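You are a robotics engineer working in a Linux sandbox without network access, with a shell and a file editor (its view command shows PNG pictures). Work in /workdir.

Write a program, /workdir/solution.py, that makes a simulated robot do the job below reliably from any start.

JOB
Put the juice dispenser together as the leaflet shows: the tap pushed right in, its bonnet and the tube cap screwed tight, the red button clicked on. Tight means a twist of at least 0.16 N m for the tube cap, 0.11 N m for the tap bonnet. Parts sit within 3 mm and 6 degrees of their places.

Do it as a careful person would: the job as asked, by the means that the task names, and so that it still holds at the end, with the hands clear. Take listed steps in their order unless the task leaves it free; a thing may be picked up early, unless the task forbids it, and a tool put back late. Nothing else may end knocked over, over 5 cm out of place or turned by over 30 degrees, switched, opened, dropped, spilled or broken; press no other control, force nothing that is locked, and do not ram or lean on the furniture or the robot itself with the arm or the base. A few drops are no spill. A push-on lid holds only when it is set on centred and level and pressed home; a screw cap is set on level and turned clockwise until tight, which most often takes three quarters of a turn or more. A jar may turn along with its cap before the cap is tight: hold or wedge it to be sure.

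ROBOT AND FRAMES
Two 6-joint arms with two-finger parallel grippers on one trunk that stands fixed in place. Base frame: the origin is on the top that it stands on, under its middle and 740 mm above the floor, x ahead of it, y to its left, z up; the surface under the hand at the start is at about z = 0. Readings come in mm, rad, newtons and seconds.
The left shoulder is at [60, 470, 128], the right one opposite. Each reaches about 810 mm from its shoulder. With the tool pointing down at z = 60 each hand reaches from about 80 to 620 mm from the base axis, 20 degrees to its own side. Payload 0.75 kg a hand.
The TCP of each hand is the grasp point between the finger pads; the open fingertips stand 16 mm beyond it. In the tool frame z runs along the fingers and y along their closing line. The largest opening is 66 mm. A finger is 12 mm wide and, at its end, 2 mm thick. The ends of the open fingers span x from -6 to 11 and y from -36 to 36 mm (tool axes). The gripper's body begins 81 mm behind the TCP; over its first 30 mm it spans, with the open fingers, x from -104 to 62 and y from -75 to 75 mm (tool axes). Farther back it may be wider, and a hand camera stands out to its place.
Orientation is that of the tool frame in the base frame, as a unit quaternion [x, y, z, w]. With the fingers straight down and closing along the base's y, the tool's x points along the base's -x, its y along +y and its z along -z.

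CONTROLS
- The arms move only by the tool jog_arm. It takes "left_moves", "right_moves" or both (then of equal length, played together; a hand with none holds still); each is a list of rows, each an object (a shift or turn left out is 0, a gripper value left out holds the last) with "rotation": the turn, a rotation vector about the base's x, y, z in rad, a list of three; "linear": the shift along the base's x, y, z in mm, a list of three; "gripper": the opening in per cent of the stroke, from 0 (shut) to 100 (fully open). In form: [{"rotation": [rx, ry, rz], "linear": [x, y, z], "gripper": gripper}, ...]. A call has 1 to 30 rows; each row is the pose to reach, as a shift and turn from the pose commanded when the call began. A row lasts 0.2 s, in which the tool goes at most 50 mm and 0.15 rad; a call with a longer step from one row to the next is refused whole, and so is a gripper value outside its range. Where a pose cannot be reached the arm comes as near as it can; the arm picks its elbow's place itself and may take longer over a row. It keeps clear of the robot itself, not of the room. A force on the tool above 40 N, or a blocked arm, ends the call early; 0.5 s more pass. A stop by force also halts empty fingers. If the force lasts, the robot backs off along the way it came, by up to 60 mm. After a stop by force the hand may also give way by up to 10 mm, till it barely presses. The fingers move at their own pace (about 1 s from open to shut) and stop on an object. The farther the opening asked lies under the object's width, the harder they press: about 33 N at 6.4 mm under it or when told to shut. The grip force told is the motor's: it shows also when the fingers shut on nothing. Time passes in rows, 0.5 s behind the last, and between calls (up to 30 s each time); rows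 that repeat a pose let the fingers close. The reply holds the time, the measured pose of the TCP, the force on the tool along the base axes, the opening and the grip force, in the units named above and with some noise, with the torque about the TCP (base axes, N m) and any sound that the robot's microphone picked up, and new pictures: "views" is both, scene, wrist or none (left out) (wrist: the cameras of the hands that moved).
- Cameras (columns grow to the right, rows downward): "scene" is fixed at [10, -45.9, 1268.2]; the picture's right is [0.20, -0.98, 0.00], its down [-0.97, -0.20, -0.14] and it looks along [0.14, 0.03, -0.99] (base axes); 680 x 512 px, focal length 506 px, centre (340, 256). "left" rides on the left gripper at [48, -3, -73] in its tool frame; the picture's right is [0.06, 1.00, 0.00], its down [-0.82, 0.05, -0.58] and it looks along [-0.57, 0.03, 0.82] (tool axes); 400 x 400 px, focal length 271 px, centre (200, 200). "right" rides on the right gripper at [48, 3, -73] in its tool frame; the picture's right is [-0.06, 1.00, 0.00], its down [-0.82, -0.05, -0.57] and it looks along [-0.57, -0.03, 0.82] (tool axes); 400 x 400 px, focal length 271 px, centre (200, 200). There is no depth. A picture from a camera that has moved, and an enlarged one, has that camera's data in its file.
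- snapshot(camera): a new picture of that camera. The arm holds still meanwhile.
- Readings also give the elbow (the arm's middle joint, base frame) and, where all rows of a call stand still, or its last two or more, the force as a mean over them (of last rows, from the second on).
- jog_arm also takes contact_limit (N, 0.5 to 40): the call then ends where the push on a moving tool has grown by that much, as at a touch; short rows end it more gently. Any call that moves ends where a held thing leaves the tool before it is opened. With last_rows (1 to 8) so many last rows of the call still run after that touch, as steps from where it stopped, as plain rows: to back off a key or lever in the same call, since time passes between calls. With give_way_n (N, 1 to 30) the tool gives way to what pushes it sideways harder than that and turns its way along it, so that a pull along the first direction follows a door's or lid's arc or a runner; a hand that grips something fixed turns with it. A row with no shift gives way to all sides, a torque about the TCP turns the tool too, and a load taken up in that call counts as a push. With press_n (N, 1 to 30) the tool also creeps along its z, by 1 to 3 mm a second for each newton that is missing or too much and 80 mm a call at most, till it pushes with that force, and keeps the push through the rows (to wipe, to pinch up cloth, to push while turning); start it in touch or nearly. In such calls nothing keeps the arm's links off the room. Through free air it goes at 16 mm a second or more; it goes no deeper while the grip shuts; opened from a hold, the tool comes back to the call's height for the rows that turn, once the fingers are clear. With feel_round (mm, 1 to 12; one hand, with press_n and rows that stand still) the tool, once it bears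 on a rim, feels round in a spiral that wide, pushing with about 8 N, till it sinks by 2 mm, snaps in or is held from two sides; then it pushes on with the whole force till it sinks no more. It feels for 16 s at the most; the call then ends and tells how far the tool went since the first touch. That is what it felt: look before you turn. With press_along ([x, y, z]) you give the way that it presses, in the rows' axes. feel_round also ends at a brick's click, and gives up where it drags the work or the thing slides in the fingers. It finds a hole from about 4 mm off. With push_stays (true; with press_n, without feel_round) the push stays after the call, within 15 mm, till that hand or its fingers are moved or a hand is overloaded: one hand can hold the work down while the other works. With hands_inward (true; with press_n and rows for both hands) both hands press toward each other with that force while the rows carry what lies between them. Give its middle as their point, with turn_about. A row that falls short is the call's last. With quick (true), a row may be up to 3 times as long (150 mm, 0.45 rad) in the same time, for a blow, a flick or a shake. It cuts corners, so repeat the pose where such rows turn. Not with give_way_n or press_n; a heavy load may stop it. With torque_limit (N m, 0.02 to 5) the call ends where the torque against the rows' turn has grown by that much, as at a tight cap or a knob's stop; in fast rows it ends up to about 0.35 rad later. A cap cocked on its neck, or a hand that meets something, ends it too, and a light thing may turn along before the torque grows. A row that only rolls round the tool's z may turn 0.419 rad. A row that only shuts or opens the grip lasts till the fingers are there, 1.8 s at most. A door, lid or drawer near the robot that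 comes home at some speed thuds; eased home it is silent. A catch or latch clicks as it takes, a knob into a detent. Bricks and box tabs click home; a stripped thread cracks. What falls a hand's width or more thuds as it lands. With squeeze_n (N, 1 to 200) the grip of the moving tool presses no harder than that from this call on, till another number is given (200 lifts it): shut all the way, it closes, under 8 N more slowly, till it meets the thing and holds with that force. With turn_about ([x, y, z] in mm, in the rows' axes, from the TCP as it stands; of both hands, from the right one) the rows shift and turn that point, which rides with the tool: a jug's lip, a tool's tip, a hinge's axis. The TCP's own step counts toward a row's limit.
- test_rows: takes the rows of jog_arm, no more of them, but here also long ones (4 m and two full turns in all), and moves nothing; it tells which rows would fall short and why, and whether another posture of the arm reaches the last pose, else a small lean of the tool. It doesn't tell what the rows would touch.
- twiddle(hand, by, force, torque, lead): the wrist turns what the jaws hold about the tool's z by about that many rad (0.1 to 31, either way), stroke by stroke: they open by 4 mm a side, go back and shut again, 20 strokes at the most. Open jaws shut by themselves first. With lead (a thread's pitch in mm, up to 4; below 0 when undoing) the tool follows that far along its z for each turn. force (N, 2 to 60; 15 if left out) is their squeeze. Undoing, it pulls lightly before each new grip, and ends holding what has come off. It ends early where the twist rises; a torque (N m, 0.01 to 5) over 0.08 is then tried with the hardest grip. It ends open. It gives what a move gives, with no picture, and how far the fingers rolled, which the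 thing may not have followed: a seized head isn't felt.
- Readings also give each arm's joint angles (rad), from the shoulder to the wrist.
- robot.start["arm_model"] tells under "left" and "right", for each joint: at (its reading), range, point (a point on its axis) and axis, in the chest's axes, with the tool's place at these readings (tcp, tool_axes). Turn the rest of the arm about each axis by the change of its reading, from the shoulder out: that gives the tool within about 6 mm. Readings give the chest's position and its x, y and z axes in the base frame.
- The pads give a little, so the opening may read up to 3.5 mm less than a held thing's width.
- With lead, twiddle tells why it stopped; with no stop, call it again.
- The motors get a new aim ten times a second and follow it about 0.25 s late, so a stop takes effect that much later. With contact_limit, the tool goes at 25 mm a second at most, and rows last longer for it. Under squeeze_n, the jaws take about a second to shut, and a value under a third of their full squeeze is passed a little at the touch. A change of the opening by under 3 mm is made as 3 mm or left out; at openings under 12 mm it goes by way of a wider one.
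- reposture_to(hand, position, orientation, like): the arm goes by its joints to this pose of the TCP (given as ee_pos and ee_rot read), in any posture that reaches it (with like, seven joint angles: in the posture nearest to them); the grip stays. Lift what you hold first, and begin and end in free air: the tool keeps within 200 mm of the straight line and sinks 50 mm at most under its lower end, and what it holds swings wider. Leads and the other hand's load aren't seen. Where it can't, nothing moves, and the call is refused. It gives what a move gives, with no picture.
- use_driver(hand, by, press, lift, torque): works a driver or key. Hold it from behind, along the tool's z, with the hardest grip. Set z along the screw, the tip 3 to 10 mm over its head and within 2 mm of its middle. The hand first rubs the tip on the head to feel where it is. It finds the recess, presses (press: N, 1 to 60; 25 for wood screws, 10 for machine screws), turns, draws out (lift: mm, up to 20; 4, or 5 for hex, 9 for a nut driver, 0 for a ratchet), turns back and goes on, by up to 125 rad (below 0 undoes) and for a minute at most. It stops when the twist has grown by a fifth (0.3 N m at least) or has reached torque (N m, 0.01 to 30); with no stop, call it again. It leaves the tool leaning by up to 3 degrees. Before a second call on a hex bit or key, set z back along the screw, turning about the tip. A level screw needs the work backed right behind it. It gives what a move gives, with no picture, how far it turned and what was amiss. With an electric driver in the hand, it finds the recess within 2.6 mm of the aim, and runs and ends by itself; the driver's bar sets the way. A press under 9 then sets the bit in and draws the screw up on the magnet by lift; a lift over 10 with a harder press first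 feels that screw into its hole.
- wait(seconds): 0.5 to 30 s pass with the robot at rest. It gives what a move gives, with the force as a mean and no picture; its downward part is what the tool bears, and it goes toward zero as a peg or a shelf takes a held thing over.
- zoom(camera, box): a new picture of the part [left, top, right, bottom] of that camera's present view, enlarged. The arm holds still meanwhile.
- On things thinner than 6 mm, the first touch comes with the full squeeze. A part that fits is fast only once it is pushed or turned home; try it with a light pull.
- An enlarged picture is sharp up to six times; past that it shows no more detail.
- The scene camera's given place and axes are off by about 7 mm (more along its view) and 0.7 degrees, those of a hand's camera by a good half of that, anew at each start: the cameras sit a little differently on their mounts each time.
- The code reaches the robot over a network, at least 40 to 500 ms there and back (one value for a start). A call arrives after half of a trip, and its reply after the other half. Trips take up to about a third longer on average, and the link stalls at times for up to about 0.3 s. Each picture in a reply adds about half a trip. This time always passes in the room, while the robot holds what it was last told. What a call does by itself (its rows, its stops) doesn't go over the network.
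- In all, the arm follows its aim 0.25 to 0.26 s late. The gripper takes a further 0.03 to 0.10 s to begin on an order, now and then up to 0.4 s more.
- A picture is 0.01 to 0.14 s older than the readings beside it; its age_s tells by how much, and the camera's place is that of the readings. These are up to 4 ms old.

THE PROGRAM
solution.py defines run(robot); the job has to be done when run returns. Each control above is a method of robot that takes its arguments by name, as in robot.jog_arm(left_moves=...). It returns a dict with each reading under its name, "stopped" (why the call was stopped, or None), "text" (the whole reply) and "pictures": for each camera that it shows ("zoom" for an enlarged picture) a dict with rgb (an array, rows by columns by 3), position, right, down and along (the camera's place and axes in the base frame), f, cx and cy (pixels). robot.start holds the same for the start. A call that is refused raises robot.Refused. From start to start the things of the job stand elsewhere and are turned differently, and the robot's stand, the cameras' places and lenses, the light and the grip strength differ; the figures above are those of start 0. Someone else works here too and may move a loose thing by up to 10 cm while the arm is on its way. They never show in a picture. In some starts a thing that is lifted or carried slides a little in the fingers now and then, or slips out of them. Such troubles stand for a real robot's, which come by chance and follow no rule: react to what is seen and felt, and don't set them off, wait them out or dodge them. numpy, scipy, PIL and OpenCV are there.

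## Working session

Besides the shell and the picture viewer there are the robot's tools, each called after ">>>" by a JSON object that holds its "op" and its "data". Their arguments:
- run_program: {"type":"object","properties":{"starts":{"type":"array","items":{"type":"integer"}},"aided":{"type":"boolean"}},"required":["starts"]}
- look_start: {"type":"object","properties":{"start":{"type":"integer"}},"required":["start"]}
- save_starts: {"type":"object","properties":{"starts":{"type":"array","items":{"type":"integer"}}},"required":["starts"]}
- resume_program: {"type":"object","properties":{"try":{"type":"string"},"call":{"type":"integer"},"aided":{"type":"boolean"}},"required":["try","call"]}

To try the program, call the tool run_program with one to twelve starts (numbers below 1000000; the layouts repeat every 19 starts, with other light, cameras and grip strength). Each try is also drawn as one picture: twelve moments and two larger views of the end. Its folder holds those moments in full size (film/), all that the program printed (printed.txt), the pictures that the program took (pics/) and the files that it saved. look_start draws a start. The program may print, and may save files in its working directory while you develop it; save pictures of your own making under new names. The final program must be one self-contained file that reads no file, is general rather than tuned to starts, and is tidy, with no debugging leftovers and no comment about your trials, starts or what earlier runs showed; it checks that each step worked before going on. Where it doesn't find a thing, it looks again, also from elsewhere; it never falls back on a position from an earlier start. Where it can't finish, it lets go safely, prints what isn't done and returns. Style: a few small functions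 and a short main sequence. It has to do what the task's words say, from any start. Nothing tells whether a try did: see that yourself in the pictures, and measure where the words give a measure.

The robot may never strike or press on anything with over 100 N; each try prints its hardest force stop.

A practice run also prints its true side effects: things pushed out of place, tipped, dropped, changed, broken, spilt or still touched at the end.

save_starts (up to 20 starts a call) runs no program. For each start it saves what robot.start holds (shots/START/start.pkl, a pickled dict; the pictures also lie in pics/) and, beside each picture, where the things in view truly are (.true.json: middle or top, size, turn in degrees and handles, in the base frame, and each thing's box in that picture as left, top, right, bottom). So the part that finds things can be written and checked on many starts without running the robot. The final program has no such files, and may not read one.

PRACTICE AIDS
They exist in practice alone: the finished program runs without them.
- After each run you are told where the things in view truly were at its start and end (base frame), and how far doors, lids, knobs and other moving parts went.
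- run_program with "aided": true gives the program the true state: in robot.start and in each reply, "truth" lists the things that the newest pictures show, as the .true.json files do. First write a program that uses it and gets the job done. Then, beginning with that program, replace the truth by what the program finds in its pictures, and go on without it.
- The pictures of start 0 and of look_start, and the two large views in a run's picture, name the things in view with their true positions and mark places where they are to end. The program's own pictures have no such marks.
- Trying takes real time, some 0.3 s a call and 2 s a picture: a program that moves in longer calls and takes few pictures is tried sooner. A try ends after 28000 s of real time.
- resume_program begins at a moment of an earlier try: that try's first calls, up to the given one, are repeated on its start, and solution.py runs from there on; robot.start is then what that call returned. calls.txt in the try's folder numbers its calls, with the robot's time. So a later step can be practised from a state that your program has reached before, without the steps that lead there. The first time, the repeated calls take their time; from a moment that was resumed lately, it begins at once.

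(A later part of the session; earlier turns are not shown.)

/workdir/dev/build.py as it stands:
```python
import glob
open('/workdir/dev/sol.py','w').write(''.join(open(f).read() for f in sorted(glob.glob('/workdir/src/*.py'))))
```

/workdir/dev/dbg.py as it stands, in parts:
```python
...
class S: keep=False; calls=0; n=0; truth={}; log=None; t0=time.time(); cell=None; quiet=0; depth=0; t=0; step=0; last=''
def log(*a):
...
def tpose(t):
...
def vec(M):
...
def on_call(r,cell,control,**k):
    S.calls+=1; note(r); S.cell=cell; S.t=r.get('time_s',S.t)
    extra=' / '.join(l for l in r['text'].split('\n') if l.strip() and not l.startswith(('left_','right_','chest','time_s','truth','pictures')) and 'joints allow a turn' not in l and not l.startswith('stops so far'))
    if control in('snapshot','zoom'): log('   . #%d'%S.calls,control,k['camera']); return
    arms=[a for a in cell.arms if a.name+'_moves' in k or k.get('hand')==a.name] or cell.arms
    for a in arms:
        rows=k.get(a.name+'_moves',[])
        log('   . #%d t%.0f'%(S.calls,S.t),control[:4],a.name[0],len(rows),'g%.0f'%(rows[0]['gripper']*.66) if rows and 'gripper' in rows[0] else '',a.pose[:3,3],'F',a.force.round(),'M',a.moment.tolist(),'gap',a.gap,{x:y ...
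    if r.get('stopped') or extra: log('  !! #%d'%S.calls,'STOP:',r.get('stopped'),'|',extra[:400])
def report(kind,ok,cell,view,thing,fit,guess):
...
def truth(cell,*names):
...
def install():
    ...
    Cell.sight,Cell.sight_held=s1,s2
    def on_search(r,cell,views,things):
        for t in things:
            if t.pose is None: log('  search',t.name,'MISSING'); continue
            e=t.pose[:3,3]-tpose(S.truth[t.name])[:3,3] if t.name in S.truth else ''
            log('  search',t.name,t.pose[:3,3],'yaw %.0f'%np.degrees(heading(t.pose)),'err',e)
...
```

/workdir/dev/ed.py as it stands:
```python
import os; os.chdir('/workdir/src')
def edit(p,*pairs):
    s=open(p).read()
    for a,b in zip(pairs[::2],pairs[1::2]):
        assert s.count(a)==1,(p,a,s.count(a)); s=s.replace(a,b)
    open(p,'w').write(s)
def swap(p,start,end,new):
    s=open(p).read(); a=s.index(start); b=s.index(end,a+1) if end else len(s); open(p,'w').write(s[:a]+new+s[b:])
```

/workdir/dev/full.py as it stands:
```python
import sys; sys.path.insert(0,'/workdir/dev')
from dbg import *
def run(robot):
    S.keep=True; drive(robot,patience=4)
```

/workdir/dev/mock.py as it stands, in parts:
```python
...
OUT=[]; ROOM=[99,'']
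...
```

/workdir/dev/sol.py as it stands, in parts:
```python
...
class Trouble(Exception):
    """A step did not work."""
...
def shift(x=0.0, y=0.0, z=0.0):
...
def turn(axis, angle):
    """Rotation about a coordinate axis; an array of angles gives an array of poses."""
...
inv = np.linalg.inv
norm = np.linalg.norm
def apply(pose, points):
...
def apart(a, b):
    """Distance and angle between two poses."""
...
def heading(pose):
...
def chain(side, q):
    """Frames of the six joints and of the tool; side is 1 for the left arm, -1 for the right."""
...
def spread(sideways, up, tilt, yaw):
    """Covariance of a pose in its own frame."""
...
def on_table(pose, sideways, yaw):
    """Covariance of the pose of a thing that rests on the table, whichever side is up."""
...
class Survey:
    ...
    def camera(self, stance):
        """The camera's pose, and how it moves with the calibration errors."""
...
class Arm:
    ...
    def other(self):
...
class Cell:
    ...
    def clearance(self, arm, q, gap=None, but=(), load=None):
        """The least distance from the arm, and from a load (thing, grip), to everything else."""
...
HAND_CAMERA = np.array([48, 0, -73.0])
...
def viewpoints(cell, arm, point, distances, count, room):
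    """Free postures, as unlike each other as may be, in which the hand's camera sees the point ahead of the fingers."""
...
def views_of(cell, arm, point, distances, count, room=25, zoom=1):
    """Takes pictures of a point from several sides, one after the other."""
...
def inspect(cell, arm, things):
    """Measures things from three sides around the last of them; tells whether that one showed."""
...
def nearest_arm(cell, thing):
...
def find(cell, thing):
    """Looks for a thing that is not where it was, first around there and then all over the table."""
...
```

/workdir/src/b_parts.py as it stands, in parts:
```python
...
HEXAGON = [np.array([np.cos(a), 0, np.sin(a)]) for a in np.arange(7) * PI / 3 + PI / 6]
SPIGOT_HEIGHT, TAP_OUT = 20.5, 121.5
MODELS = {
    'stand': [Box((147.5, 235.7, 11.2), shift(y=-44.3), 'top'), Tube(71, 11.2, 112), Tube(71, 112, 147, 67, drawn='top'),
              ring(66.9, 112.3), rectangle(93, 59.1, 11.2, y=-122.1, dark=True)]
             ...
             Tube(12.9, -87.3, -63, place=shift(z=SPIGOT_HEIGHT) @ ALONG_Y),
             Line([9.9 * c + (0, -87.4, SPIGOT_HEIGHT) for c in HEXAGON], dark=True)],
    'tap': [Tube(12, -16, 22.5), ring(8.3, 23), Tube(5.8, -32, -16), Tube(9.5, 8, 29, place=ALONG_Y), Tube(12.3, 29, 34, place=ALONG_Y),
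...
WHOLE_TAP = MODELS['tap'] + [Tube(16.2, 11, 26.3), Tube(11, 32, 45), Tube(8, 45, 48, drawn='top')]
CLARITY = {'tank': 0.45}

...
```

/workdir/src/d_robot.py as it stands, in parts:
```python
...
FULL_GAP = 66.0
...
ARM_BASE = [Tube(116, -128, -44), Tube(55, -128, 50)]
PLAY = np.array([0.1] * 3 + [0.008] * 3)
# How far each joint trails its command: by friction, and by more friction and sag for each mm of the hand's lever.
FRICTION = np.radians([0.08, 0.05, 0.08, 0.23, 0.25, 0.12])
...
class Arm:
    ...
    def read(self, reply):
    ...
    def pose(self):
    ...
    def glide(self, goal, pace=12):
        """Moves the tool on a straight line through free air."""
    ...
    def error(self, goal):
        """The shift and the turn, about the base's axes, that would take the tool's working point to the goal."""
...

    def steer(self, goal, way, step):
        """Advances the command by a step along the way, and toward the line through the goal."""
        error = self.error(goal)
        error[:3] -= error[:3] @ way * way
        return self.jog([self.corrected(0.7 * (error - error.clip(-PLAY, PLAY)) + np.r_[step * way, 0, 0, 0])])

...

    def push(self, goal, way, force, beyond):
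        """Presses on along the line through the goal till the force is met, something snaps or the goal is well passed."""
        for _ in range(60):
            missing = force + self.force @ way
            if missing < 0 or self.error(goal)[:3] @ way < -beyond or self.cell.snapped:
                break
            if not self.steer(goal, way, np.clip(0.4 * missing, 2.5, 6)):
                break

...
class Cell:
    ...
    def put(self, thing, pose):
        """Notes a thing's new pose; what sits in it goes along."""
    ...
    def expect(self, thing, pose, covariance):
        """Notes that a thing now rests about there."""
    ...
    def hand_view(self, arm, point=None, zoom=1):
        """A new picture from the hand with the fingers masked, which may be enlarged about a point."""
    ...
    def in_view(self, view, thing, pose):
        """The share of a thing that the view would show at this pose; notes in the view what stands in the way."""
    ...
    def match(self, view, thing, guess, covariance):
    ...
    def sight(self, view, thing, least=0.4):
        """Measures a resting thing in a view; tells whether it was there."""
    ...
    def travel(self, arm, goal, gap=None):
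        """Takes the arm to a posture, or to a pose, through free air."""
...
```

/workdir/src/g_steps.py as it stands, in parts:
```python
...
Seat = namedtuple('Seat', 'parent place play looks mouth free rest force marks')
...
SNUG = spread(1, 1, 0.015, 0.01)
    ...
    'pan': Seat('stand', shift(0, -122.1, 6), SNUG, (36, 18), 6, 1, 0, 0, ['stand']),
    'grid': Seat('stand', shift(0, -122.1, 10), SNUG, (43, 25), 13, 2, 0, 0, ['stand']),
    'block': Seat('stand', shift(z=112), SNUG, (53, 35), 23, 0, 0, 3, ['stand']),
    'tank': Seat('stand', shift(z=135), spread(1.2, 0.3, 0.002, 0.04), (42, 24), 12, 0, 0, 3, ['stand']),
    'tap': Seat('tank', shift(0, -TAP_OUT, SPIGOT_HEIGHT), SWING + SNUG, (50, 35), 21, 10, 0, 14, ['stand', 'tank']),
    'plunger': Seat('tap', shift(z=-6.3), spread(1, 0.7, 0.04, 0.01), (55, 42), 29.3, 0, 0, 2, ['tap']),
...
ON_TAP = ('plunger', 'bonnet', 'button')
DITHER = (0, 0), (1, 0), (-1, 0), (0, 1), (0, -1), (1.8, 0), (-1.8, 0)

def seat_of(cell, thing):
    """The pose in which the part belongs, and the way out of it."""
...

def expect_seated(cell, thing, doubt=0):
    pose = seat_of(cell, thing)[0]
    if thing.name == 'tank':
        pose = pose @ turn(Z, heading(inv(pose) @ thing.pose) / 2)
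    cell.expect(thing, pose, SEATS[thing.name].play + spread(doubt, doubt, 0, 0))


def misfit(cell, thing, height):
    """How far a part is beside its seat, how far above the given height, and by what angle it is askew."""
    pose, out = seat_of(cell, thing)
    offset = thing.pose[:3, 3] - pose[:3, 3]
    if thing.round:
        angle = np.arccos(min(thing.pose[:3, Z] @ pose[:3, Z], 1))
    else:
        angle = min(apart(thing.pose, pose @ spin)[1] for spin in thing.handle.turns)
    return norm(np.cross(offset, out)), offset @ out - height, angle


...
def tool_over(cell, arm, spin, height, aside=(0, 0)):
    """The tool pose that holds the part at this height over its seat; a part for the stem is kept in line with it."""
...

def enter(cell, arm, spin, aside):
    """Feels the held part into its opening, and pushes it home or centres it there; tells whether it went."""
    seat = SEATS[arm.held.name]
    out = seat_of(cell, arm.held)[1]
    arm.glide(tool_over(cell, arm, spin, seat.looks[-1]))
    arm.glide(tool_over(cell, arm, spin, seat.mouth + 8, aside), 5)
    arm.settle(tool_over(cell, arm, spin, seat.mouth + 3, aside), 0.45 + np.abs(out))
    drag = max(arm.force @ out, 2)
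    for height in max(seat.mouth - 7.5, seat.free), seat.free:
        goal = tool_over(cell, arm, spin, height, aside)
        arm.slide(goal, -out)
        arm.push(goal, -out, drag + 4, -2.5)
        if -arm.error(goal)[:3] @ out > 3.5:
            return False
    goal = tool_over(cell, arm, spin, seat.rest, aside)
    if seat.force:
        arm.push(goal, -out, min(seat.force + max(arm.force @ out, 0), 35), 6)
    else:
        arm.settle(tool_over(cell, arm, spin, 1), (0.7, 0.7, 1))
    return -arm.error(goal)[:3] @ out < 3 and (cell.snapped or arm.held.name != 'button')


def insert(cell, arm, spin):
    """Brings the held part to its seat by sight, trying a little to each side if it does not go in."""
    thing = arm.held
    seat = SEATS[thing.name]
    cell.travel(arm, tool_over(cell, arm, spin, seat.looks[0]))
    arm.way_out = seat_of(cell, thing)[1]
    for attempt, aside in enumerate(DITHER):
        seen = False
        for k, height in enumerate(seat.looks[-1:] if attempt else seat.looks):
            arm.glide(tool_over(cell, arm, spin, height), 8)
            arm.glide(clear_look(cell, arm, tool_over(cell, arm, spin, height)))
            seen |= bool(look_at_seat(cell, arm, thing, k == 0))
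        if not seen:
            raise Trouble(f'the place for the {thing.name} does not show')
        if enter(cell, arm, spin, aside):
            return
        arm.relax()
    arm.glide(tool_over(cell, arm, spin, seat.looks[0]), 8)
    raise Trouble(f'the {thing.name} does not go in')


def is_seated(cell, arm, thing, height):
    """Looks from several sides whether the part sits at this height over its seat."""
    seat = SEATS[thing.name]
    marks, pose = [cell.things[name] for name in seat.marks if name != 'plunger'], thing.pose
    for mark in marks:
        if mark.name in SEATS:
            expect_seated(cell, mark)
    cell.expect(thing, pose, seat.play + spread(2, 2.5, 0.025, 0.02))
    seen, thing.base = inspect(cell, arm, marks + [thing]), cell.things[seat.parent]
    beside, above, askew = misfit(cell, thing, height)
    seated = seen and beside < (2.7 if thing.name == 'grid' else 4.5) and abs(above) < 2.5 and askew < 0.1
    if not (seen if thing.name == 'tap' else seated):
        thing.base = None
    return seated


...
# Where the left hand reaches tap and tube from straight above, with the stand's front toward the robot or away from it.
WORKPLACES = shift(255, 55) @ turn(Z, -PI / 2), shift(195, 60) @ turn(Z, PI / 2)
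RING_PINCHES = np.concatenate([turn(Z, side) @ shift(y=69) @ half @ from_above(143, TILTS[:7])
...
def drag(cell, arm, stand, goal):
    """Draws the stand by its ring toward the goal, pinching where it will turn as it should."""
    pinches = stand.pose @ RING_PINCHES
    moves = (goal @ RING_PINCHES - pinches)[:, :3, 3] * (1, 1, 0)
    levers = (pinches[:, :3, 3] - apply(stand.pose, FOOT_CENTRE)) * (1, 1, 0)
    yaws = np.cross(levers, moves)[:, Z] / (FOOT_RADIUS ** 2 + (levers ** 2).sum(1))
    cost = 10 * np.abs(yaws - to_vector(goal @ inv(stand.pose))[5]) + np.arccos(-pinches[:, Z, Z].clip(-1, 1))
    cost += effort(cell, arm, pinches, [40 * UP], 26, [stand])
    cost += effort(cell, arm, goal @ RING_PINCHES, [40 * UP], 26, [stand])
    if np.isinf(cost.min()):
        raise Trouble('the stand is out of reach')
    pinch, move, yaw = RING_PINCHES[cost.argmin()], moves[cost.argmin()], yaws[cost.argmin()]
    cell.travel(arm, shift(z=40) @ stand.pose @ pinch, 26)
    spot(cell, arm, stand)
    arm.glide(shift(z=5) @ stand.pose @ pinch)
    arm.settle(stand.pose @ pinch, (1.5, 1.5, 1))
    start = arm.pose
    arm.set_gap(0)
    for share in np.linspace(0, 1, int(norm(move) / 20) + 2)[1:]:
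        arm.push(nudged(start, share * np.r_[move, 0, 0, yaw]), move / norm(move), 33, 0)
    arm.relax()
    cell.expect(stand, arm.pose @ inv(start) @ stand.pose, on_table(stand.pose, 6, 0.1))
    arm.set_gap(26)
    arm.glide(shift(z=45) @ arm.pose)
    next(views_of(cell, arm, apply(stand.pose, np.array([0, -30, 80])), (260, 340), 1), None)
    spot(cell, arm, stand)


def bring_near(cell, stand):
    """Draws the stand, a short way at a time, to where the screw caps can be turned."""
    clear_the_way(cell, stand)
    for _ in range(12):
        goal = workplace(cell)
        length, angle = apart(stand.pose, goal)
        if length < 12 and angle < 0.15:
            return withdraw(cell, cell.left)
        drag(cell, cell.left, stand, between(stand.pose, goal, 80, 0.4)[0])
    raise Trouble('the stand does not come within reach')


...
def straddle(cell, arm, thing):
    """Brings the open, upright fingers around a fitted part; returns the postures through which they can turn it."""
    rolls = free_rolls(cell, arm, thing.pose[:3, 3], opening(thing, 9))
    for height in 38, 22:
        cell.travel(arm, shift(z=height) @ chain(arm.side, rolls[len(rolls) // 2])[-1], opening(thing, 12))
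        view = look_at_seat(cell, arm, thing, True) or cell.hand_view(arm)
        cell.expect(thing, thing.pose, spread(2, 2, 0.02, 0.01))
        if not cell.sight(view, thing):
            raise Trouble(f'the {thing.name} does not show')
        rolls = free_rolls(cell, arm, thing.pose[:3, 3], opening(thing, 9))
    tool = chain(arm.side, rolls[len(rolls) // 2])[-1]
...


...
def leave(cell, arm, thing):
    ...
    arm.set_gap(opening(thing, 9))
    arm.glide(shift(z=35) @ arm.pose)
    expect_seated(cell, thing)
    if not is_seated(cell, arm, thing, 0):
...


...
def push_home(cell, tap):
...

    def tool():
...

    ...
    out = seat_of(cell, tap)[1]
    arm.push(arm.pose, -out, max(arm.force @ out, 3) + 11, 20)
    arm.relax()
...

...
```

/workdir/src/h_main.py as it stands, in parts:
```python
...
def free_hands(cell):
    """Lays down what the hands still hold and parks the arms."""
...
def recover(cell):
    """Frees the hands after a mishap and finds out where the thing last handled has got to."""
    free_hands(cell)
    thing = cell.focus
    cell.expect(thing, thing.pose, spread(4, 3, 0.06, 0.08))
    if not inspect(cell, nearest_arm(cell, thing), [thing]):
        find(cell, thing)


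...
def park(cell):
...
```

View /workdir/pics/a.png

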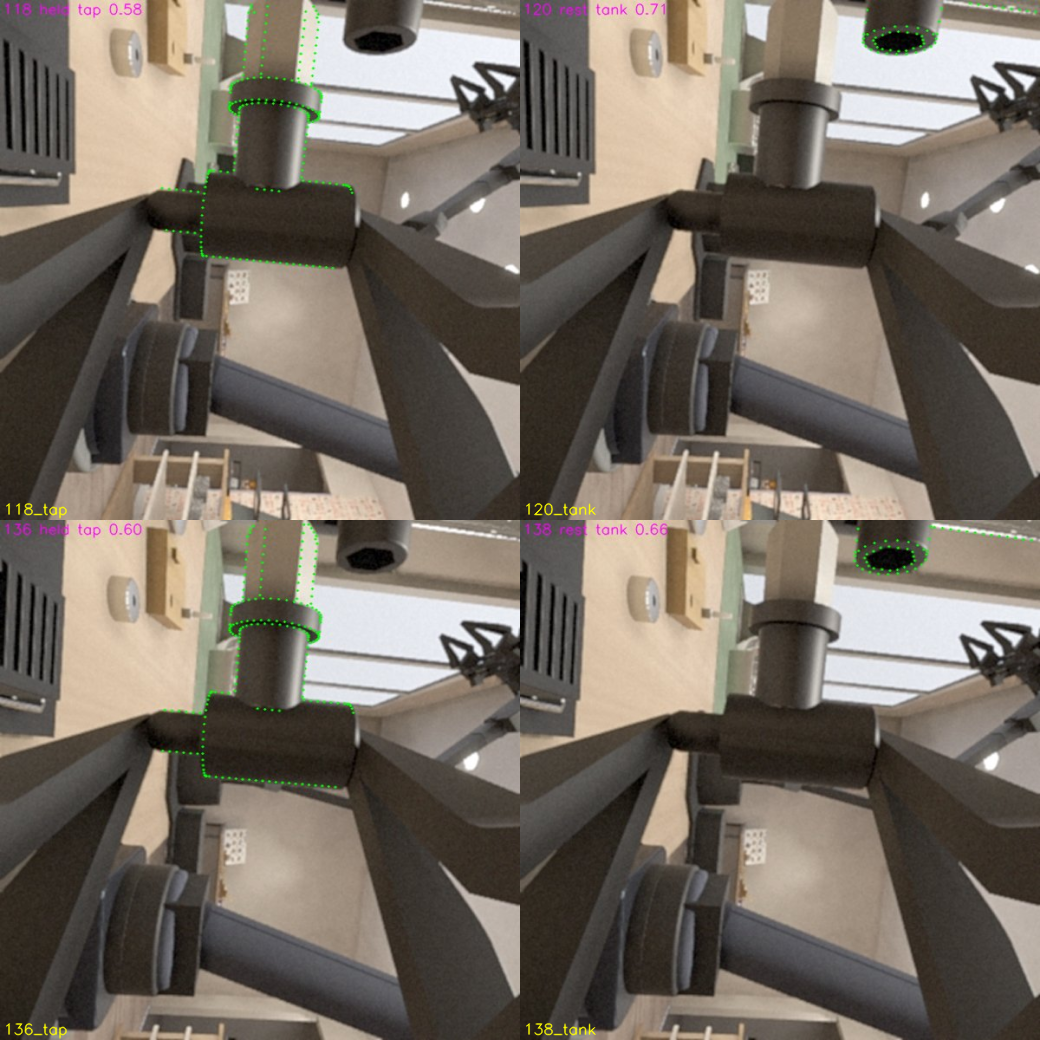

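```bash
cd /workdir/dev; cat > e1.py <<'EOF'
from ed import *
edit('d_robot.py',
"PLAY = np.array([0.1] * 3 + [0.008] * 3)\n",
"# Errors that are not steered against, in free air and where the work itself guides the tool.\nPLAY, GUIDED = np.repeat([0.1, 0.008], 3), np.repeat([1, 0.025], 3)\n",
'''    def steer(self, goal, way, step):''','''    def steer(self, goal, way, step, play=PLAY):''',
'''0.7 * (error - error.clip(-PLAY, PLAY))''','''0.7 * (error - error.clip(-play, play))''',
'''    def push(self, goal, way, force, beyond):''','''    def push(self, goal, way, force, beyond, play=GUIDED):''',
'''            missing = force + self.force @ way
            if missing < 0 or self.error(goal)[:3] @ way < -beyond or self.cell.snapped:
                break
            if not self.steer(goal, way, np.clip(0.4 * missing, 2.5, 6)):
''','''            missing, strain = force + self.force @ way, apart(self.command, self.reading)[0]
            if missing < 0 or strain > 55 or self.error(goal)[:3] @ way < -beyond or self.cell.snapped:
                break
            if not self.steer(goal, way, np.clip(0.4 * missing, 2.5, 6), play):
''')
edit('b_parts.py',"CLARITY = {'tank': 0.45}","CLARITY = {'tank': 0.45, 'bonnet': 0.75}")
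edit('g_steps.py',
"'grid': Seat('stand', shift(0, -122.1, 10), SNUG, (43, 25), 13, 2, 0, 0, ['stand']),","'grid': Seat('pan', shift(z=4), SNUG, (43, 25), 13, 2, 0, 0, ['stand', 'pan']),",
"(50, 35), 21, 10, 0, 14, [","(50, 35), 21, 10, 0, 7, [",
"DITHER = (0, 0), (1, 0), (-1, 0), (0, 1), (0, -1), (1.8, 0), (-1.8, 0)","DITHER = [0.9 * np.sqrt(k) * np.array([np.cos(2.4 * k), np.sin(2.4 * k)]) for k in range(9)]",
'''def enter(cell, arm, spin, aside):''','''def watch_spigot(cell, arm):
    """Takes the hand to where it looks down on the mouth of the spigot."""
    tank = cell.things['tank']
    mouth = apply(tank.pose, SPIGOT_MOUTH)
    postures = np.array(viewpoints(cell, arm, mouth, (190, 260), 40, 30))
    if not len(postures):
        raise Trouble(f'the {arm.name} hand gets no view of the spigot')
    sights = apply(inv(tank.pose), (chain(arm.side, postures)[-1] @ shift(*HAND_CAMERA))[:, :3, 3]) - SPIGOT_MOUTH
    cell.travel(arm, postures[np.argmax(sights @ (0, -0.4, 1) / norm(sights, axis=1))], FULL_GAP)


def line_up(cell, arm):
    """Has the other hand see how the held tap stands to the spigot sideways, which its own hand cannot tell."""
    tap, tank = arm.held, cell.things['tank']
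    view = cell.hand_view(arm.other, apply(tank.pose, SPIGOT_MOUTH - (0, 10, 0)), 3)
    into = inv(cell.survey.camera(view.stance)[0])
    held, spigot = (cell.match(view, thing, into @ thing.pose, spread(3, 0.05, 0.001, 0.03)) for thing in (tap, tank))
    if held.score > 0.3 and spigot.score > 0.2:
        cell.put(tank, tap.pose @ inv(held.pose) @ spigot.pose)


def enter(cell, arm, spin, aside):''',
'''    arm.glide(tool_over(cell, arm, spin, seat.mouth + 8, aside), 5)
''','''    arm.glide(tool_over(cell, arm, spin, seat.mouth + 8, aside), 5)
    if arm.held.name == 'tap':
        line_up(cell, arm)
''',
"arm.push(goal, -out, drag + 4, -2.5)","arm.push(goal, -out, drag + 4, -2.5, PLAY)",
'''    arm.way_out = seat_of(cell, thing)[1]
    for attempt''','''    arm.way_out = seat_of(cell, thing)[1]
    if thing.name == 'tap':
        watch_spigot(cell, arm.other)
    for attempt''',
'''            expect_seated(cell, mark)
    cell.expect(thing, pose, seat.play + spread(2, 2.5, 0.025, 0.02))''','''            expect_seated(cell, mark)
        elif thing.name == 'tap':
            cell.expect(mark, mark.pose, on_table(mark.pose, 4, 0.03))
    cell.expect(thing, pose, seat.play + spread(1.5, 1.7, 0.025, 0.02))''',
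"seated = seen and beside < (2.7 if thing.name == 'grid' else 4.5) and abs(above) < 2.5 and askew < 0.1",
"seated = seen and beside < 4.5 and abs(above) < 2.5 and askew < (0.06 if thing.name == 'pan' else 0.1)",
"WORKPLACES = shift(255, 55)","WORKPLACES = shift(252, 61)",
"if length < 12 and angle < 0.15","if length < 10 and angle < 0.15",
'''    cell.expect(stand, arm.pose @ inv(start) @ stand.pose, on_table(stand.pose, 6, 0.1))
''','''    drawn = arm.pose @ inv(start) @ stand.pose
    cell.put(stand, shift(*drawn[:2, 3], stand.pose[Z, 3]) @ turn(Z, heading(drawn)))
''',
'''    for height in 38, 22:
        cell.travel(arm, shift(z=height) @ chain''','''    for offset in (0, 18 * arm.side, 36), (0, 0, 22):
        cell.travel(arm, shift(*offset) @ chain''',
"arm.glide(shift(z=35) @ arm.pose)\n    expect_seated","arm.glide(shift(z=25) @ arm.pose)\n    expect_seated",
"max(arm.force @ out, 3) + 11, 20)","max(arm.force @ out, 3) + 8, 20)",
)
edit('b_parts.py',"SPIGOT_HEIGHT, TAP_OUT = 20.5, 121.5\n","SPIGOT_HEIGHT, TAP_OUT = 20.5, 121.5\nSPIGOT_MOUTH = np.array([0, -87.4, SPIGOT_HEIGHT])\n",
"9.9 * c + (0, -87.4, SPIGOT_HEIGHT)","9.9 * c + SPIGOT_MOUTH")
edit('h_main.py','''    """Frees the hands after a mishap and finds out where the thing last handled has got to."""
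    free_hands(cell)
    thing = cell.focus
    cell.expect(thing, thing.pose, spread(4, 3, 0.06, 0.08))
    if not inspect(cell, nearest_arm(cell, thing), [thing]):
        find(cell, thing)
''','''    """Frees the hands after a mishap and finds out where the stand and the thing last handled have got to."""
    free_hands(cell)
    stand, thing = cell.things['stand'], cell.focus
    cell.expect(stand, stand.pose, on_table(stand.pose, 10, 0.08))
    views = views_of(cell, nearest_arm(cell, stand), apply(stand.pose, np.array([0, -30, 80])), (300, 400), 2)
    if not sum(cell.sight(view, stand) for view in views):
        find(cell, stand)
    park(cell)
    if thing is not stand:
        cell.expect(thing, thing.pose, spread(4, 3, 0.06, 0.08))
        if not inspect(cell, nearest_arm(cell, thing), [thing]):
            find(cell, thing)
''')
EOF
python3 e1.py && python3 build.py && sed -i "s/'gap',a.gap,{x/'gap',a.gap,'lead %.0f'%apart(a.command,a.reading)[0],{x/" dbg.py && python3 - <<'EOF'
s=open('/workdir/dev/dbg.py').read()
s=s.replace("    def on_search(","""    lu=sol.line_up
    def line_up(cell,arm):
        S.fits=[]; tank=cell.things['tank']; before=tank.pose; hv=cell.hand_view; got=[]
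        cell.hand_view=lambda *a: got.append(hv(*a)) or got[-1]
        try: lu(cell,arm)
        finally: del cell.hand_view
        for t,f in zip((arm.held,tank),list(S.fits)):
            cell.in_view(got[0],t,np.eye(4)); report('line',True,cell,got[0],t,*f[:2])
        m=shift(*SPIGOT_MOUTH); log('  line_up moved mouth',vec(inv(before@m)@tank.pose@m),'tip in mouth',vec(inv(tank.pose@m)@arm.held.pose@shift(y=55)),'true',vec(inv(tpose(S.truth['tank'])@m)@tpose(S.truth['tap'])@shift(y=55)) if 'tap' in S.truth else '')
    sol.line_up=line_up
    def on_search(""")
open('/workdir/dev/dbg.py','w').write(s)
EOF
cat t16.py | head -60; grep CHECKPOINT ../runs/075_start81/log.txt | tr '\n' ' '
```

```text
import mock
from mock import *
g=Cell.travel
def travel(self,arm,goal,gap=None):
    try: g(self,arm,goal,gap)
    except Trouble:
        q = goal if goal.ndim == 1 else joints_for(arm.side, goal)
        ld=arm.held and (arm.held,arm.grip)
        print('from',arm.pose[:3,3],np.degrees(arm.joints),'to',chain(arm.side,q)[-1][:3,3],np.degrees(q),'rooms',self.clearance(arm,np.array([arm.joints,q]),max(arm.gap,gap or 0),load=ld),'held',arm.held and arm.held.name)
        for t in self.known():
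            r=self.clearance(arm,np.array([arm.joints,q]),max(arm.gap,gap or 0),but=[o for o in self.known() if o is not t],load=ld)
            if r.min()<14: print('   ',t.name,r)
        raise
Cell.travel=travel
for s in sys.argv[1:]: go(int(s))
CHECKPOINT ck0 call 59 CHECKPOINT ck1 call 106 CHECKPOINT ck2 call 447 CHECKPOINT ck3 call 489 CHECKPOINT ck4 call 489 CHECKPOINT ck5 call 530 CHECKPOINT ck6 call 771 CHECKPOINT ck7 call 835 CHECKPOINT ck8 call 890 CHECKPOINT ck9 call 1114 CHECKPOINT ck10 call 1171 CHECKPOINT ck11 call 1226 CHECKPOINT ck12 call 1273 CHECKPOINT ck13 call 1461 
```

```bash
cd /workdir/dev; cat mock.py | cut -c1-220
```

```text
import sys,pickle,time,traceback,json
import numpy as np, sol
from sol import *
from dbg import tpose,vec
from lay import layout

np.set_printoptions(precision=1,suppress=True,linewidth=200)
class Robot:
    class Refused(Exception): pass
    def __init__(s): s.start=pickle.load(open('/workdir/shots/0/start.pkl','rb'))
OUT=[]; ROOM=[99,'']
def jog(self,poses,gap=None):
    q=joints_for(self.side,poses[-1])
    if np.isnan(q).any(): OUT.append('[unreachable]'); return False
    self.reading=self.command=poses[-1]; self.q=q; self.force=np.zeros(3)
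    if gap is not None: self.gap=gap or max(0,self.cell.things[CUR[0]].handle.width-1.5 if CUR[0] in HANDLES and self.side==CUR[1] else 0)
    if self.held: self.held.pose=self.pose@self.grip
    return True
CUR=['',1]
sol.lags=lambda side,q: (0,0)
Arm.jog=jog
def toread(a,goal): return chain(a.side,joints_for(a.side,goal)-a.cell.survey.offsets(a.side))[-1]
def push(self,goal,way,force,beyond=4,step=3): self.jog([toread(self,goal)]); self.cell.snapped=True
Arm.push=push
def bear(self,last,goal,force=None): self.jog([toread(self,goal)]); self.n=getattr(self,'n',0)+1
Arm.bear=bear
Arm.twist=lambda self,readings=1: .3 if self.n%40>37 else 0
Cell.hand_view=lambda self,arm,point=None,zoom=2: arm.lens
Cell.sight=lambda self,view,thing,least=0: True
Cell.sight_held=lambda self,view,arm,least=0: True
def wrapf(name,f):
    g=getattr(sol,name)
    def h(*a,**k): f(*a,**k); return g(*a,**k)
    setattr(sol,name,h)
def onpick(cell,arm,thing,grasp):
    CUR[:]=thing.name,arm.side; P=thing.pose@grasp
    OUT.append('%s:%s lean %d'%(thing.name,arm.name[0],round(np.degrees(np.arccos(min(1,-P[2,2]))))))
wrapf('pick',onpick)
wrapf('put_down',lambda c,a,p: OUT.append('->(%d,%d)'%tuple(p[:2,3])))
wrapf('enter',lambda c,a,s,d: OUT.append('q6 %d sl %.2f'%(np.degrees(a.q[5]),slack(a.q))))
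wrapf('drag',lambda c,a,s,g: (OUT.append('d'),CUR.__setitem__(0,'')))
def onregrip(c,a,t,tool): CUR[:]=t.name,a.side
wrapf('regrip',onregrip)
fr=sol.free_rolls
def free_rolls(c,a,t,g):
    r=fr(c,a,t,g); m='rolls %d..%d'%tuple(np.degrees(r[[0,-1],5]))
    if OUT[-1]!=m: OUT.append(m)
    return r
sol.free_rolls=free_rolls
wrapf('square_up',lambda c,t: sol.push_home(c,t))
def go(s):
    c=Cell(Robot()); D=layout(s%19); T=c.things; T['clutter'].pose=None
    for n in D: c.expect(T[n],tpose(D[n]),spread(1,1,.01,.01))
    T['plunger'].base=T['holder']
    if s>=19:
        rg=np.random.default_rng(s)
        for k in 0,12: c.survey.errors[k:k+6]=rg.normal(size=6)*[.012,.012,.012,.04,.035,.005]
    for a in c.arms: a.jog([chain(a.side,REST)[-1]])
    t=time.time(); OUT.clear()
    for text,action,name in STEPS:
        try: action(c,T[name]); park(c)
        except Trouble as e:
            OUT.append('!!!! %s: %s (line %s)'%(text,e,[f.name for f in traceback.extract_tb(e.__traceback__)][1:])); break
        OUT.append('|')
    print(s,'%.0fs'%(time.time()-t),' '.join(OUT),flush=True); return c
if __name__=='__main__':
    for s in map(int,sys.argv[1:]): go(s)
```

```bash
cd /workdir/dev; python3 - <<'EOF'
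s=open('mock.py').read()
s=s.replace("def go(s):","""def line_up(c,a):
    t=c.things['tank']; v=apply(inv(t.pose),(a.other.pose@shift(*HAND_CAMERA))[:3,3])-SPIGOT_MOUTH; OUT.append('eye%s room %.0f'%(v.round(),c.clearance(a.other,a.other.joints)))
sol.line_up=line_up
def go(s):""")
open('mock.py','w').write(s)
EOF
export OMP_NUM_THREADS=1; (python3 t16.py 19 20 21 22 > m1.txt 2>&1 &  python3 t16.py 24 25 26 27 > m2.txt 2>&1; wait); grep -o "^[0-9]* \|eye[^|]*\|!!!!.*\|.*Error.*" m1.txt m2.txt -h | tr '\n' ' '
```

```text
19  eye[ 14. -77. 229.] room 40  20  eye[ 45. -78. 234.] room 40  21  !!!! fit the drip grid: the left arm cannot go straight to its goal (line ['fit_in_stand', 'fit', 'insert', 'glide']) 22  eye[ 22. -78. 232.] room 40  24  !!!! fit the drip grid: the left arm cannot go straight to its goal (line ['fit_in_stand', 'fit', 'insert', 'glide']) 25  !!!! fit the drip grid: the left arm cannot go straight to its goal (line ['fit_in_stand', 'fit', 'insert', 'glide']) 26  eye[  29. -106.  235.] room 40  27  !!!! fit the drip grid: the left arm cannot go straight to its goal (line ['fit_in_stand', 'fit', 'insert', 'glide']) 
```

```bash
cd /workdir/dev; cat > e2.py <<'EOF'
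from ed import *
edit('g_steps.py',
'''def expect_seated(cell, thing, doubt=0):
    pose = seat_of(cell, thing)[0]
''','''def nearest_turn(thing, pose):
    return min(pose @ thing.handle.turns, key=lambda turned: apart(turned, thing.pose)[1])


def expect_seated(cell, thing, doubt=0):
    pose = nearest_turn(thing, seat_of(cell, thing)[0])
''',
"angle = min(apart(thing.pose, pose @ spin)[1] for spin in thing.handle.turns)","angle = apart(thing.pose, nearest_turn(thing, pose))[1]")
EOF
python3 e2.py; python3 build.py; export OMP_NUM_THREADS=1; (python3 t16.py 21 24 28 30 > m1.txt 2>&1 &  python3 t16.py 25 27 31 33 > m2.txt 2>&1; wait); grep -o "^[0-9]* \|eye[^|]*\|!!!!.*\|.*Error.*" m1.txt m2.txt -h | tr '\n' ' '; cp full.py ../solution.py
```

```text
21  eye[-20. -70. 199.] room 40  24  eye[  5. -84. 171.] room 33  28  eye[ 12. -35. 237.] room 40  30  eye[  4. -79. 187.] room 36  25  eye[ 27. -90. 239.] room 35  27  eye[ 39. -86. 204.] room 38  31  eye[ 22. -73. 219.] room 40  33  eye[ 34. -87. 200.] room 33  
```

>>> {"op": "run_program", "data": {"starts": [81,88,78,80], "aided": true}}

```text
start 81: the program ran to its end; ended at 1167 s after 563 calls; force stops 0; side effects: none; picture: runs/077_start81/film.png
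truly, at the start (base frame, mm): dispenser stand middle [384.0, 0.0, 74.0], turned -87.0 degrees; drip pan middle [146.0, 101.0, 8.0], turned 57.0 degrees; drip grid middle [179.0, 314.0, 11.0], turned 144.0 degrees; cooling block middle [450.0, 429.0, 11.0], turned 3.0 degrees; juice tank middle [413.0, 243.0, 60.0], turned 47.0 degrees; tap body middle [277.0, -440.0, 12.0], turned -134.0 degrees; valve plunger middle [270.0, -291.0, 35.0], turned -79.0 degrees; ice tube middle [423.0, -146.0, 60.0], turned -16.0 degrees; tank lid middle [433.0, -276.0, 24.0], turned -87.0 degrees; tap bonnet middle [211.0, -121.0, 8.0], turned -15.0 degrees; tap button middle [86.0, -204.0, 8.0], turned 114.0 degrees; tube cap middle [327.0, -131.0, 8.0], turned -19.0 degrees; tap holder middle [284.0, -252.0, 14.0], turned -79.0 degrees; leaflet middle [619.0, -336.0, 133.0], turned -89.0 degrees
truly, at the end (base frame, mm): dispenser stand middle [210.0, 58.0, 74.0], turned -88.0 degrees; drip pan middle [131.0, 56.0, 14.0], turned 92.0 degrees; drip grid middle [132.0, 57.0, 21.0], turned 92.0 degrees; cooling block middle [255.0, 61.0, 123.0], turned -88.0 degrees; juice tank middle [244.0, 60.0, 195.0], turned -93.0 degrees; tap body middle [155.0, 65.0, 150.0], turned -93.0 degrees; valve plunger middle [270.0, -291.0, 35.0], turned -79.0 degrees; ice tube middle [423.0, -146.0, 60.0], turned -16.0 degrees; tank lid middle [433.0, -276.0, 24.0], turned -87.0 degrees; tap bonnet middle [211.0, -121.0, 8.0], turned -15.0 degrees; tap button middle [86.0, -204.0, 8.0], turned 114.0 degrees; tube cap middle [327.0, -131.0, 8.0], turned -19.0 degrees
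tap: the tap does not sit in its place
tap: the tap is not where it was
tap: the tap is not where it was
tap: the tap is not where it was
tap: the tap is not where it was
Stopped: too much goes wrong with the tap. Not done: push the tap in, fit the plunger, set the bonnet on, screw the bonnet tight, click the button on, fit the ice tube, set the cap on, screw the cap tight, square the tap up, put the lid on

start 88: the program ran to its end; ended at 1366 s after 836 calls; force stops 0; side effects: none; picture: runs/077_start88/film.png
truly, at the start (base frame, mm): dispenser stand middle [345.0, 93.0, 74.0], turned 88.0 degrees; drip pan middle [250.0, 311.0, 8.0], turned 145.0 degrees; drip grid middle [282.0, 479.0, 11.0], turned -171.0 degrees; cooling block middle [142.0, 191.0, 11.0], turned -78.0 degrees; juice tank middle [438.0, 293.0, 60.0], turned 2.0 degrees; tap body middle [416.0, -157.0, 12.0], turned 154.0 degrees; valve plunger middle [171.0, -230.0, 35.0], turned -117.0 degrees; ice tube middle [426.0, -77.0, 60.0], turned -87.0 degrees; tank lid middle [374.0, -317.0, 24.0], turned 75.0 degrees; tap bonnet middle [110.0, 40.0, 8.0], turned -8.0 degrees; tap button middle [362.0, -451.0, 8.0], turned 167.0 degrees; tube cap middle [188.0, -55.0, 8.0], turned -123.0 degrees; tap holder middle [206.0, -208.0, 14.0], turned -117.0 degrees; leaflet middle [578.0, -213.0, 133.0], turned -91.0 degrees
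truly, at the end (base frame, mm): dispenser stand middle [248.0, 64.0, 74.0], turned 95.0 degrees; drip pan middle [326.0, 69.0, 14.0], turned -85.0 degrees; drip grid middle [326.0, 68.0, 21.0], turned -86.0 degrees; cooling block middle [204.0, 61.0, 123.0], turned -85.0 degrees; juice tank middle [215.0, 61.0, 201.0], turned 92.0 degrees; tap body middle [416.0, -157.0, 12.0], turned 154.0 degrees; valve plunger middle [171.0, -230.0, 35.0], turned -117.0 degrees; ice tube middle [426.0, -77.0, 60.0], turned -87.0 degrees; tank lid middle [374.0, -317.0, 24.0], turned 75.0 degrees; tap bonnet middle [101.0, -77.0, 8.0], turned 21.0 degrees; tap button middle [362.0, -451.0, 8.0], turned 167.0 degrees; tube cap middle [181.0, -79.0, 8.0], turned -143.0 degrees
pan: stopped in row 5 (left hand): the held thing left the tool; the commanded pose is now the measured one
grid: the grid does not sit in its place
grid: the grid does not go in
grid: stopped in row 5 (left hand): the held thing left the tool; the commanded pose is now the measured one
tank: the tank does not sit in its place
tank: x
tank: x
tank: x
tank: x
Stopped: too much goes wrong with the tank. Not done: fit the tank, push the tap in, fit the plunger, set the bonnet on, screw the bonnet tight, click the button on, fit the ice tube, set the cap on, screw the cap tight, square the tap up, put the lid on

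start 78: the program ran to its end; ended at 1413 s after 623 calls; force stops 0; side effects: none; picture: runs/077_start78/film.png
truly, at the start (base frame, mm): dispenser stand middle [373.0, 45.0, 74.0], turned 95.0 degrees; drip pan middle [213.0, 259.0, 8.0], turned -30.0 degrees; drip grid middle [426.0, 452.0, 11.0], turned 128.0 degrees; cooling block middle [275.0, 420.0, 11.0], turned 26.0 degrees; juice tank middle [425.0, 251.0, 60.0], turned 43.0 degrees; tap body middle [75.0, -295.0, 12.0], turned -84.0 degrees; valve plunger middle [179.0, -186.0, 35.0], turned -94.0 degrees; ice tube middle [469.0, -141.0, 60.0], turned 11.0 degrees; tank lid middle [392.0, -323.0, 24.0], turned -11.0 degrees; tap bonnet middle [309.0, -100.0, 8.0], turned 16.0 degrees; tap button middle [250.0, -328.0, 8.0], turned -68.0 degrees; tube cap middle [397.0, -89.0, 8.0], turned 92.0 degrees; tap holder middle [202.0, -152.0, 14.0], turned -94.0 degrees; leaflet middle [618.0, -216.0, 133.0], turned -88.0 degrees
truly, at the end (base frame, mm): dispenser stand middle [238.0, 57.0, 74.0], turned 90.0 degrees; drip pan middle [315.0, 57.0, 14.0], turned 90.0 degrees; drip grid middle [315.0, 57.0, 21.0], turned 89.0 degrees; cooling block middle [195.0, 57.0, 123.0], turned -91.0 degrees; juice tank middle [205.0, 58.0, 195.0], turned 92.0 degrees; tap body middle [175.0, -303.0, 12.0], turned -109.0 degrees; valve plunger middle [179.0, -186.0, 35.0], turned -94.0 degrees; ice tube middle [469.0, -141.0, 60.0], turned 11.0 degrees; tank lid middle [392.0, -323.0, 24.0], turned -11.0 degrees; tap bonnet middle [309.0, -100.0, 8.0], turned 16.0 degrees; tap button middle [250.0, -328.0, 8.0], turned -68.0 degrees; tube cap middle [397.0, -89.0, 8.0], turned 92.0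 degrees
tap: the place for the tap does not show
tap: the place for the tap does not show
tap: the place for the tap does not show
tap: the place for the tap does not show
tap: the place for the tap does not show
Stopped: too much goes wrong with the tap. Not done: push the tap in, fit the plunger, set the bonnet on, screw the bonnet tight, click the button on, fit the ice tube, set the cap on, screw the cap tight, square the tap up, put the lid on

start 80: the program ran to its end; ended at 2316 s after 1260 calls; force stops 0; side effects: none; picture: runs/077_start80/film.png
truly, at the start (base frame, mm): dispenser stand middle [368.0, -1.0, 74.0], turned -88.0 degrees; drip pan middle [385.0, 202.0, 8.0], turned 166.0 degrees; drip grid middle [227.0, 157.0, 11.0], turned 66.0 degrees; cooling block middle [277.0, 345.0, 11.0], turned -179.0 degrees; juice tank middle [602.0, 241.0, 60.0], turned 60.0 degrees; tap body middle [175.0, -41.0, 12.0], turned -152.0 degrees; valve plunger middle [221.0, -271.0, 35.0], turned -77.0 degrees; ice tube middle [456.0, -172.0, 60.0], turned -8.0 degrees; tank lid middle [398.0, -418.0, 24.0], turned 69.0 degrees; tap bonnet middle [331.0, -133.0, 8.0], turned 47.0 degrees; tap button middle [165.0, -341.0, 8.0], turned 96.0 degrees; tube cap middle [338.0, -248.0, 8.0], turned 111.0 degrees; tap holder middle [234.0, -232.0, 14.0], turned -77.0 degrees; leaflet middle [629.0, -280.0, 133.0], turned -90.0 degrees
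truly, at the end (base frame, mm): dispenser stand middle [202.0, 59.0, 74.0], turned -91.0 degrees; drip pan middle [123.0, 62.0, 14.0], turned 89.0 degrees; drip grid middle [121.0, 62.0, 21.0], turned -91.0 degrees; cooling block middle [247.0, 57.0, 123.0], turned -91.0 degrees; juice tank middle [234.0, 57.0, 195.0], turned -91.0 degrees; tap body middle [145.0, 59.0, 150.0], turned -91.0 degrees; ice tube middle [245.0, 57.0, 199.0], turned 61.0 degrees; tank lid middle [245.0, 56.0, 272.0], turned -32.0 degrees; tap bonnet middle [122.0, 59.0, 174.0], turned -115.0 degrees; tap button middle [121.0, 60.0, 196.0], turned -75.0 degrees; tube cap middle [245.0, 57.0, 255.0], turned 101.0 degrees
grid: the grid does not sit in its place
```

```bash
cd /workdir/dev; ./sm 077 20; grep -h "line_up\| line ok" ../runs/077*/log.txt | cut -c1-210 | sed 's/  */ /g'
```

```text
## 077_start78 END #623 t1413 real 1183
 3   s1 enter False
 5   s5 XXXX insert raised: the place for the tap does not show 
## 077_start80 END #1260 t2316 real 2288
 1   s1 XXXX fit raised: the grid does not sit in its place 
## 077_start81 END #563 t1167 real 973
 1   s1 enter False
 1   s5 XXXX fit raised: the tap does not sit in its place 
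 4   s5 XXXX pick raised: the tap is not where it was 
## 077_start88 END #836 t1366 real 1135
 1   s0   !! #276 STOP: stopped in row 5 (left hand): the held thing left the tool; the commanded pose is now the meas
 1   s0 XXXX pick raised: stopped in row 5 (left hand): the held thing left the tool; the commanded pose is now the measured one 
 1   s1 XXXX fit raised: the grid does not sit in its place 
 9   s1 enter False
 1   s1 XXXX insert raised: the grid does not go in 
 1   s1   !! #654 STOP: stopped in row 5 (left hand): the held thing left the tool; the commanded pose is now the meas
 1   s1 XXXX pick raised: stopped in row 5 (left hand): the held thing left the tool; the commanded pose is now the measured one 
 4   s4 XXXX recover raised: x 
 fit 108 line ok r tap score 0.64 n 339 sur 0.7 moved [-1.6 0.5 0. -0. 0. -0.6] vs truth [ 1.2 2.2 -0.3 0.3 0.4 -0.1]
 fit 109 line ok r tank score 0.52 n 194 sur 1.8 moved [ 0.3 -2.5 -0. -0. 0. -2.8] vs truth [0.5 1.5 0.2 0.2 0.1 0. ]
 line_up moved mouth [-2.9 -3. 0. 0. -0. -2.2] tip in mouth [ 3.5 -6.1 -0.1 0.1 0.3 1.8] true [ 2.9 -6.9 -0.2 0. 0. 2. ]
 fit 97 line ok r tap score 0.61 n 348 sur 0.7 moved [-1.3 1.3 0. -0. -0. -0.1] vs truth [ 1.9 -3.1 -0.1 0.5 -0.3 -0. ]
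 fit 98 line ok r tank score 0.55 n 159 sur 1.2 moved [-1.1 -0.5 -0. -0. -0. -1.8] vs truth [ 1.9 -3.6 0.5 -0. -0. 0.2]
 line_up moved mouth [-2.8 -1.8 0. 0. 0. -1.7] tip in mouth [ 2.6 -6.7 0.6 0.5 -0.3 1.8] true [ 2.8 -7.3 0.8 0. 0. 2. ]
```

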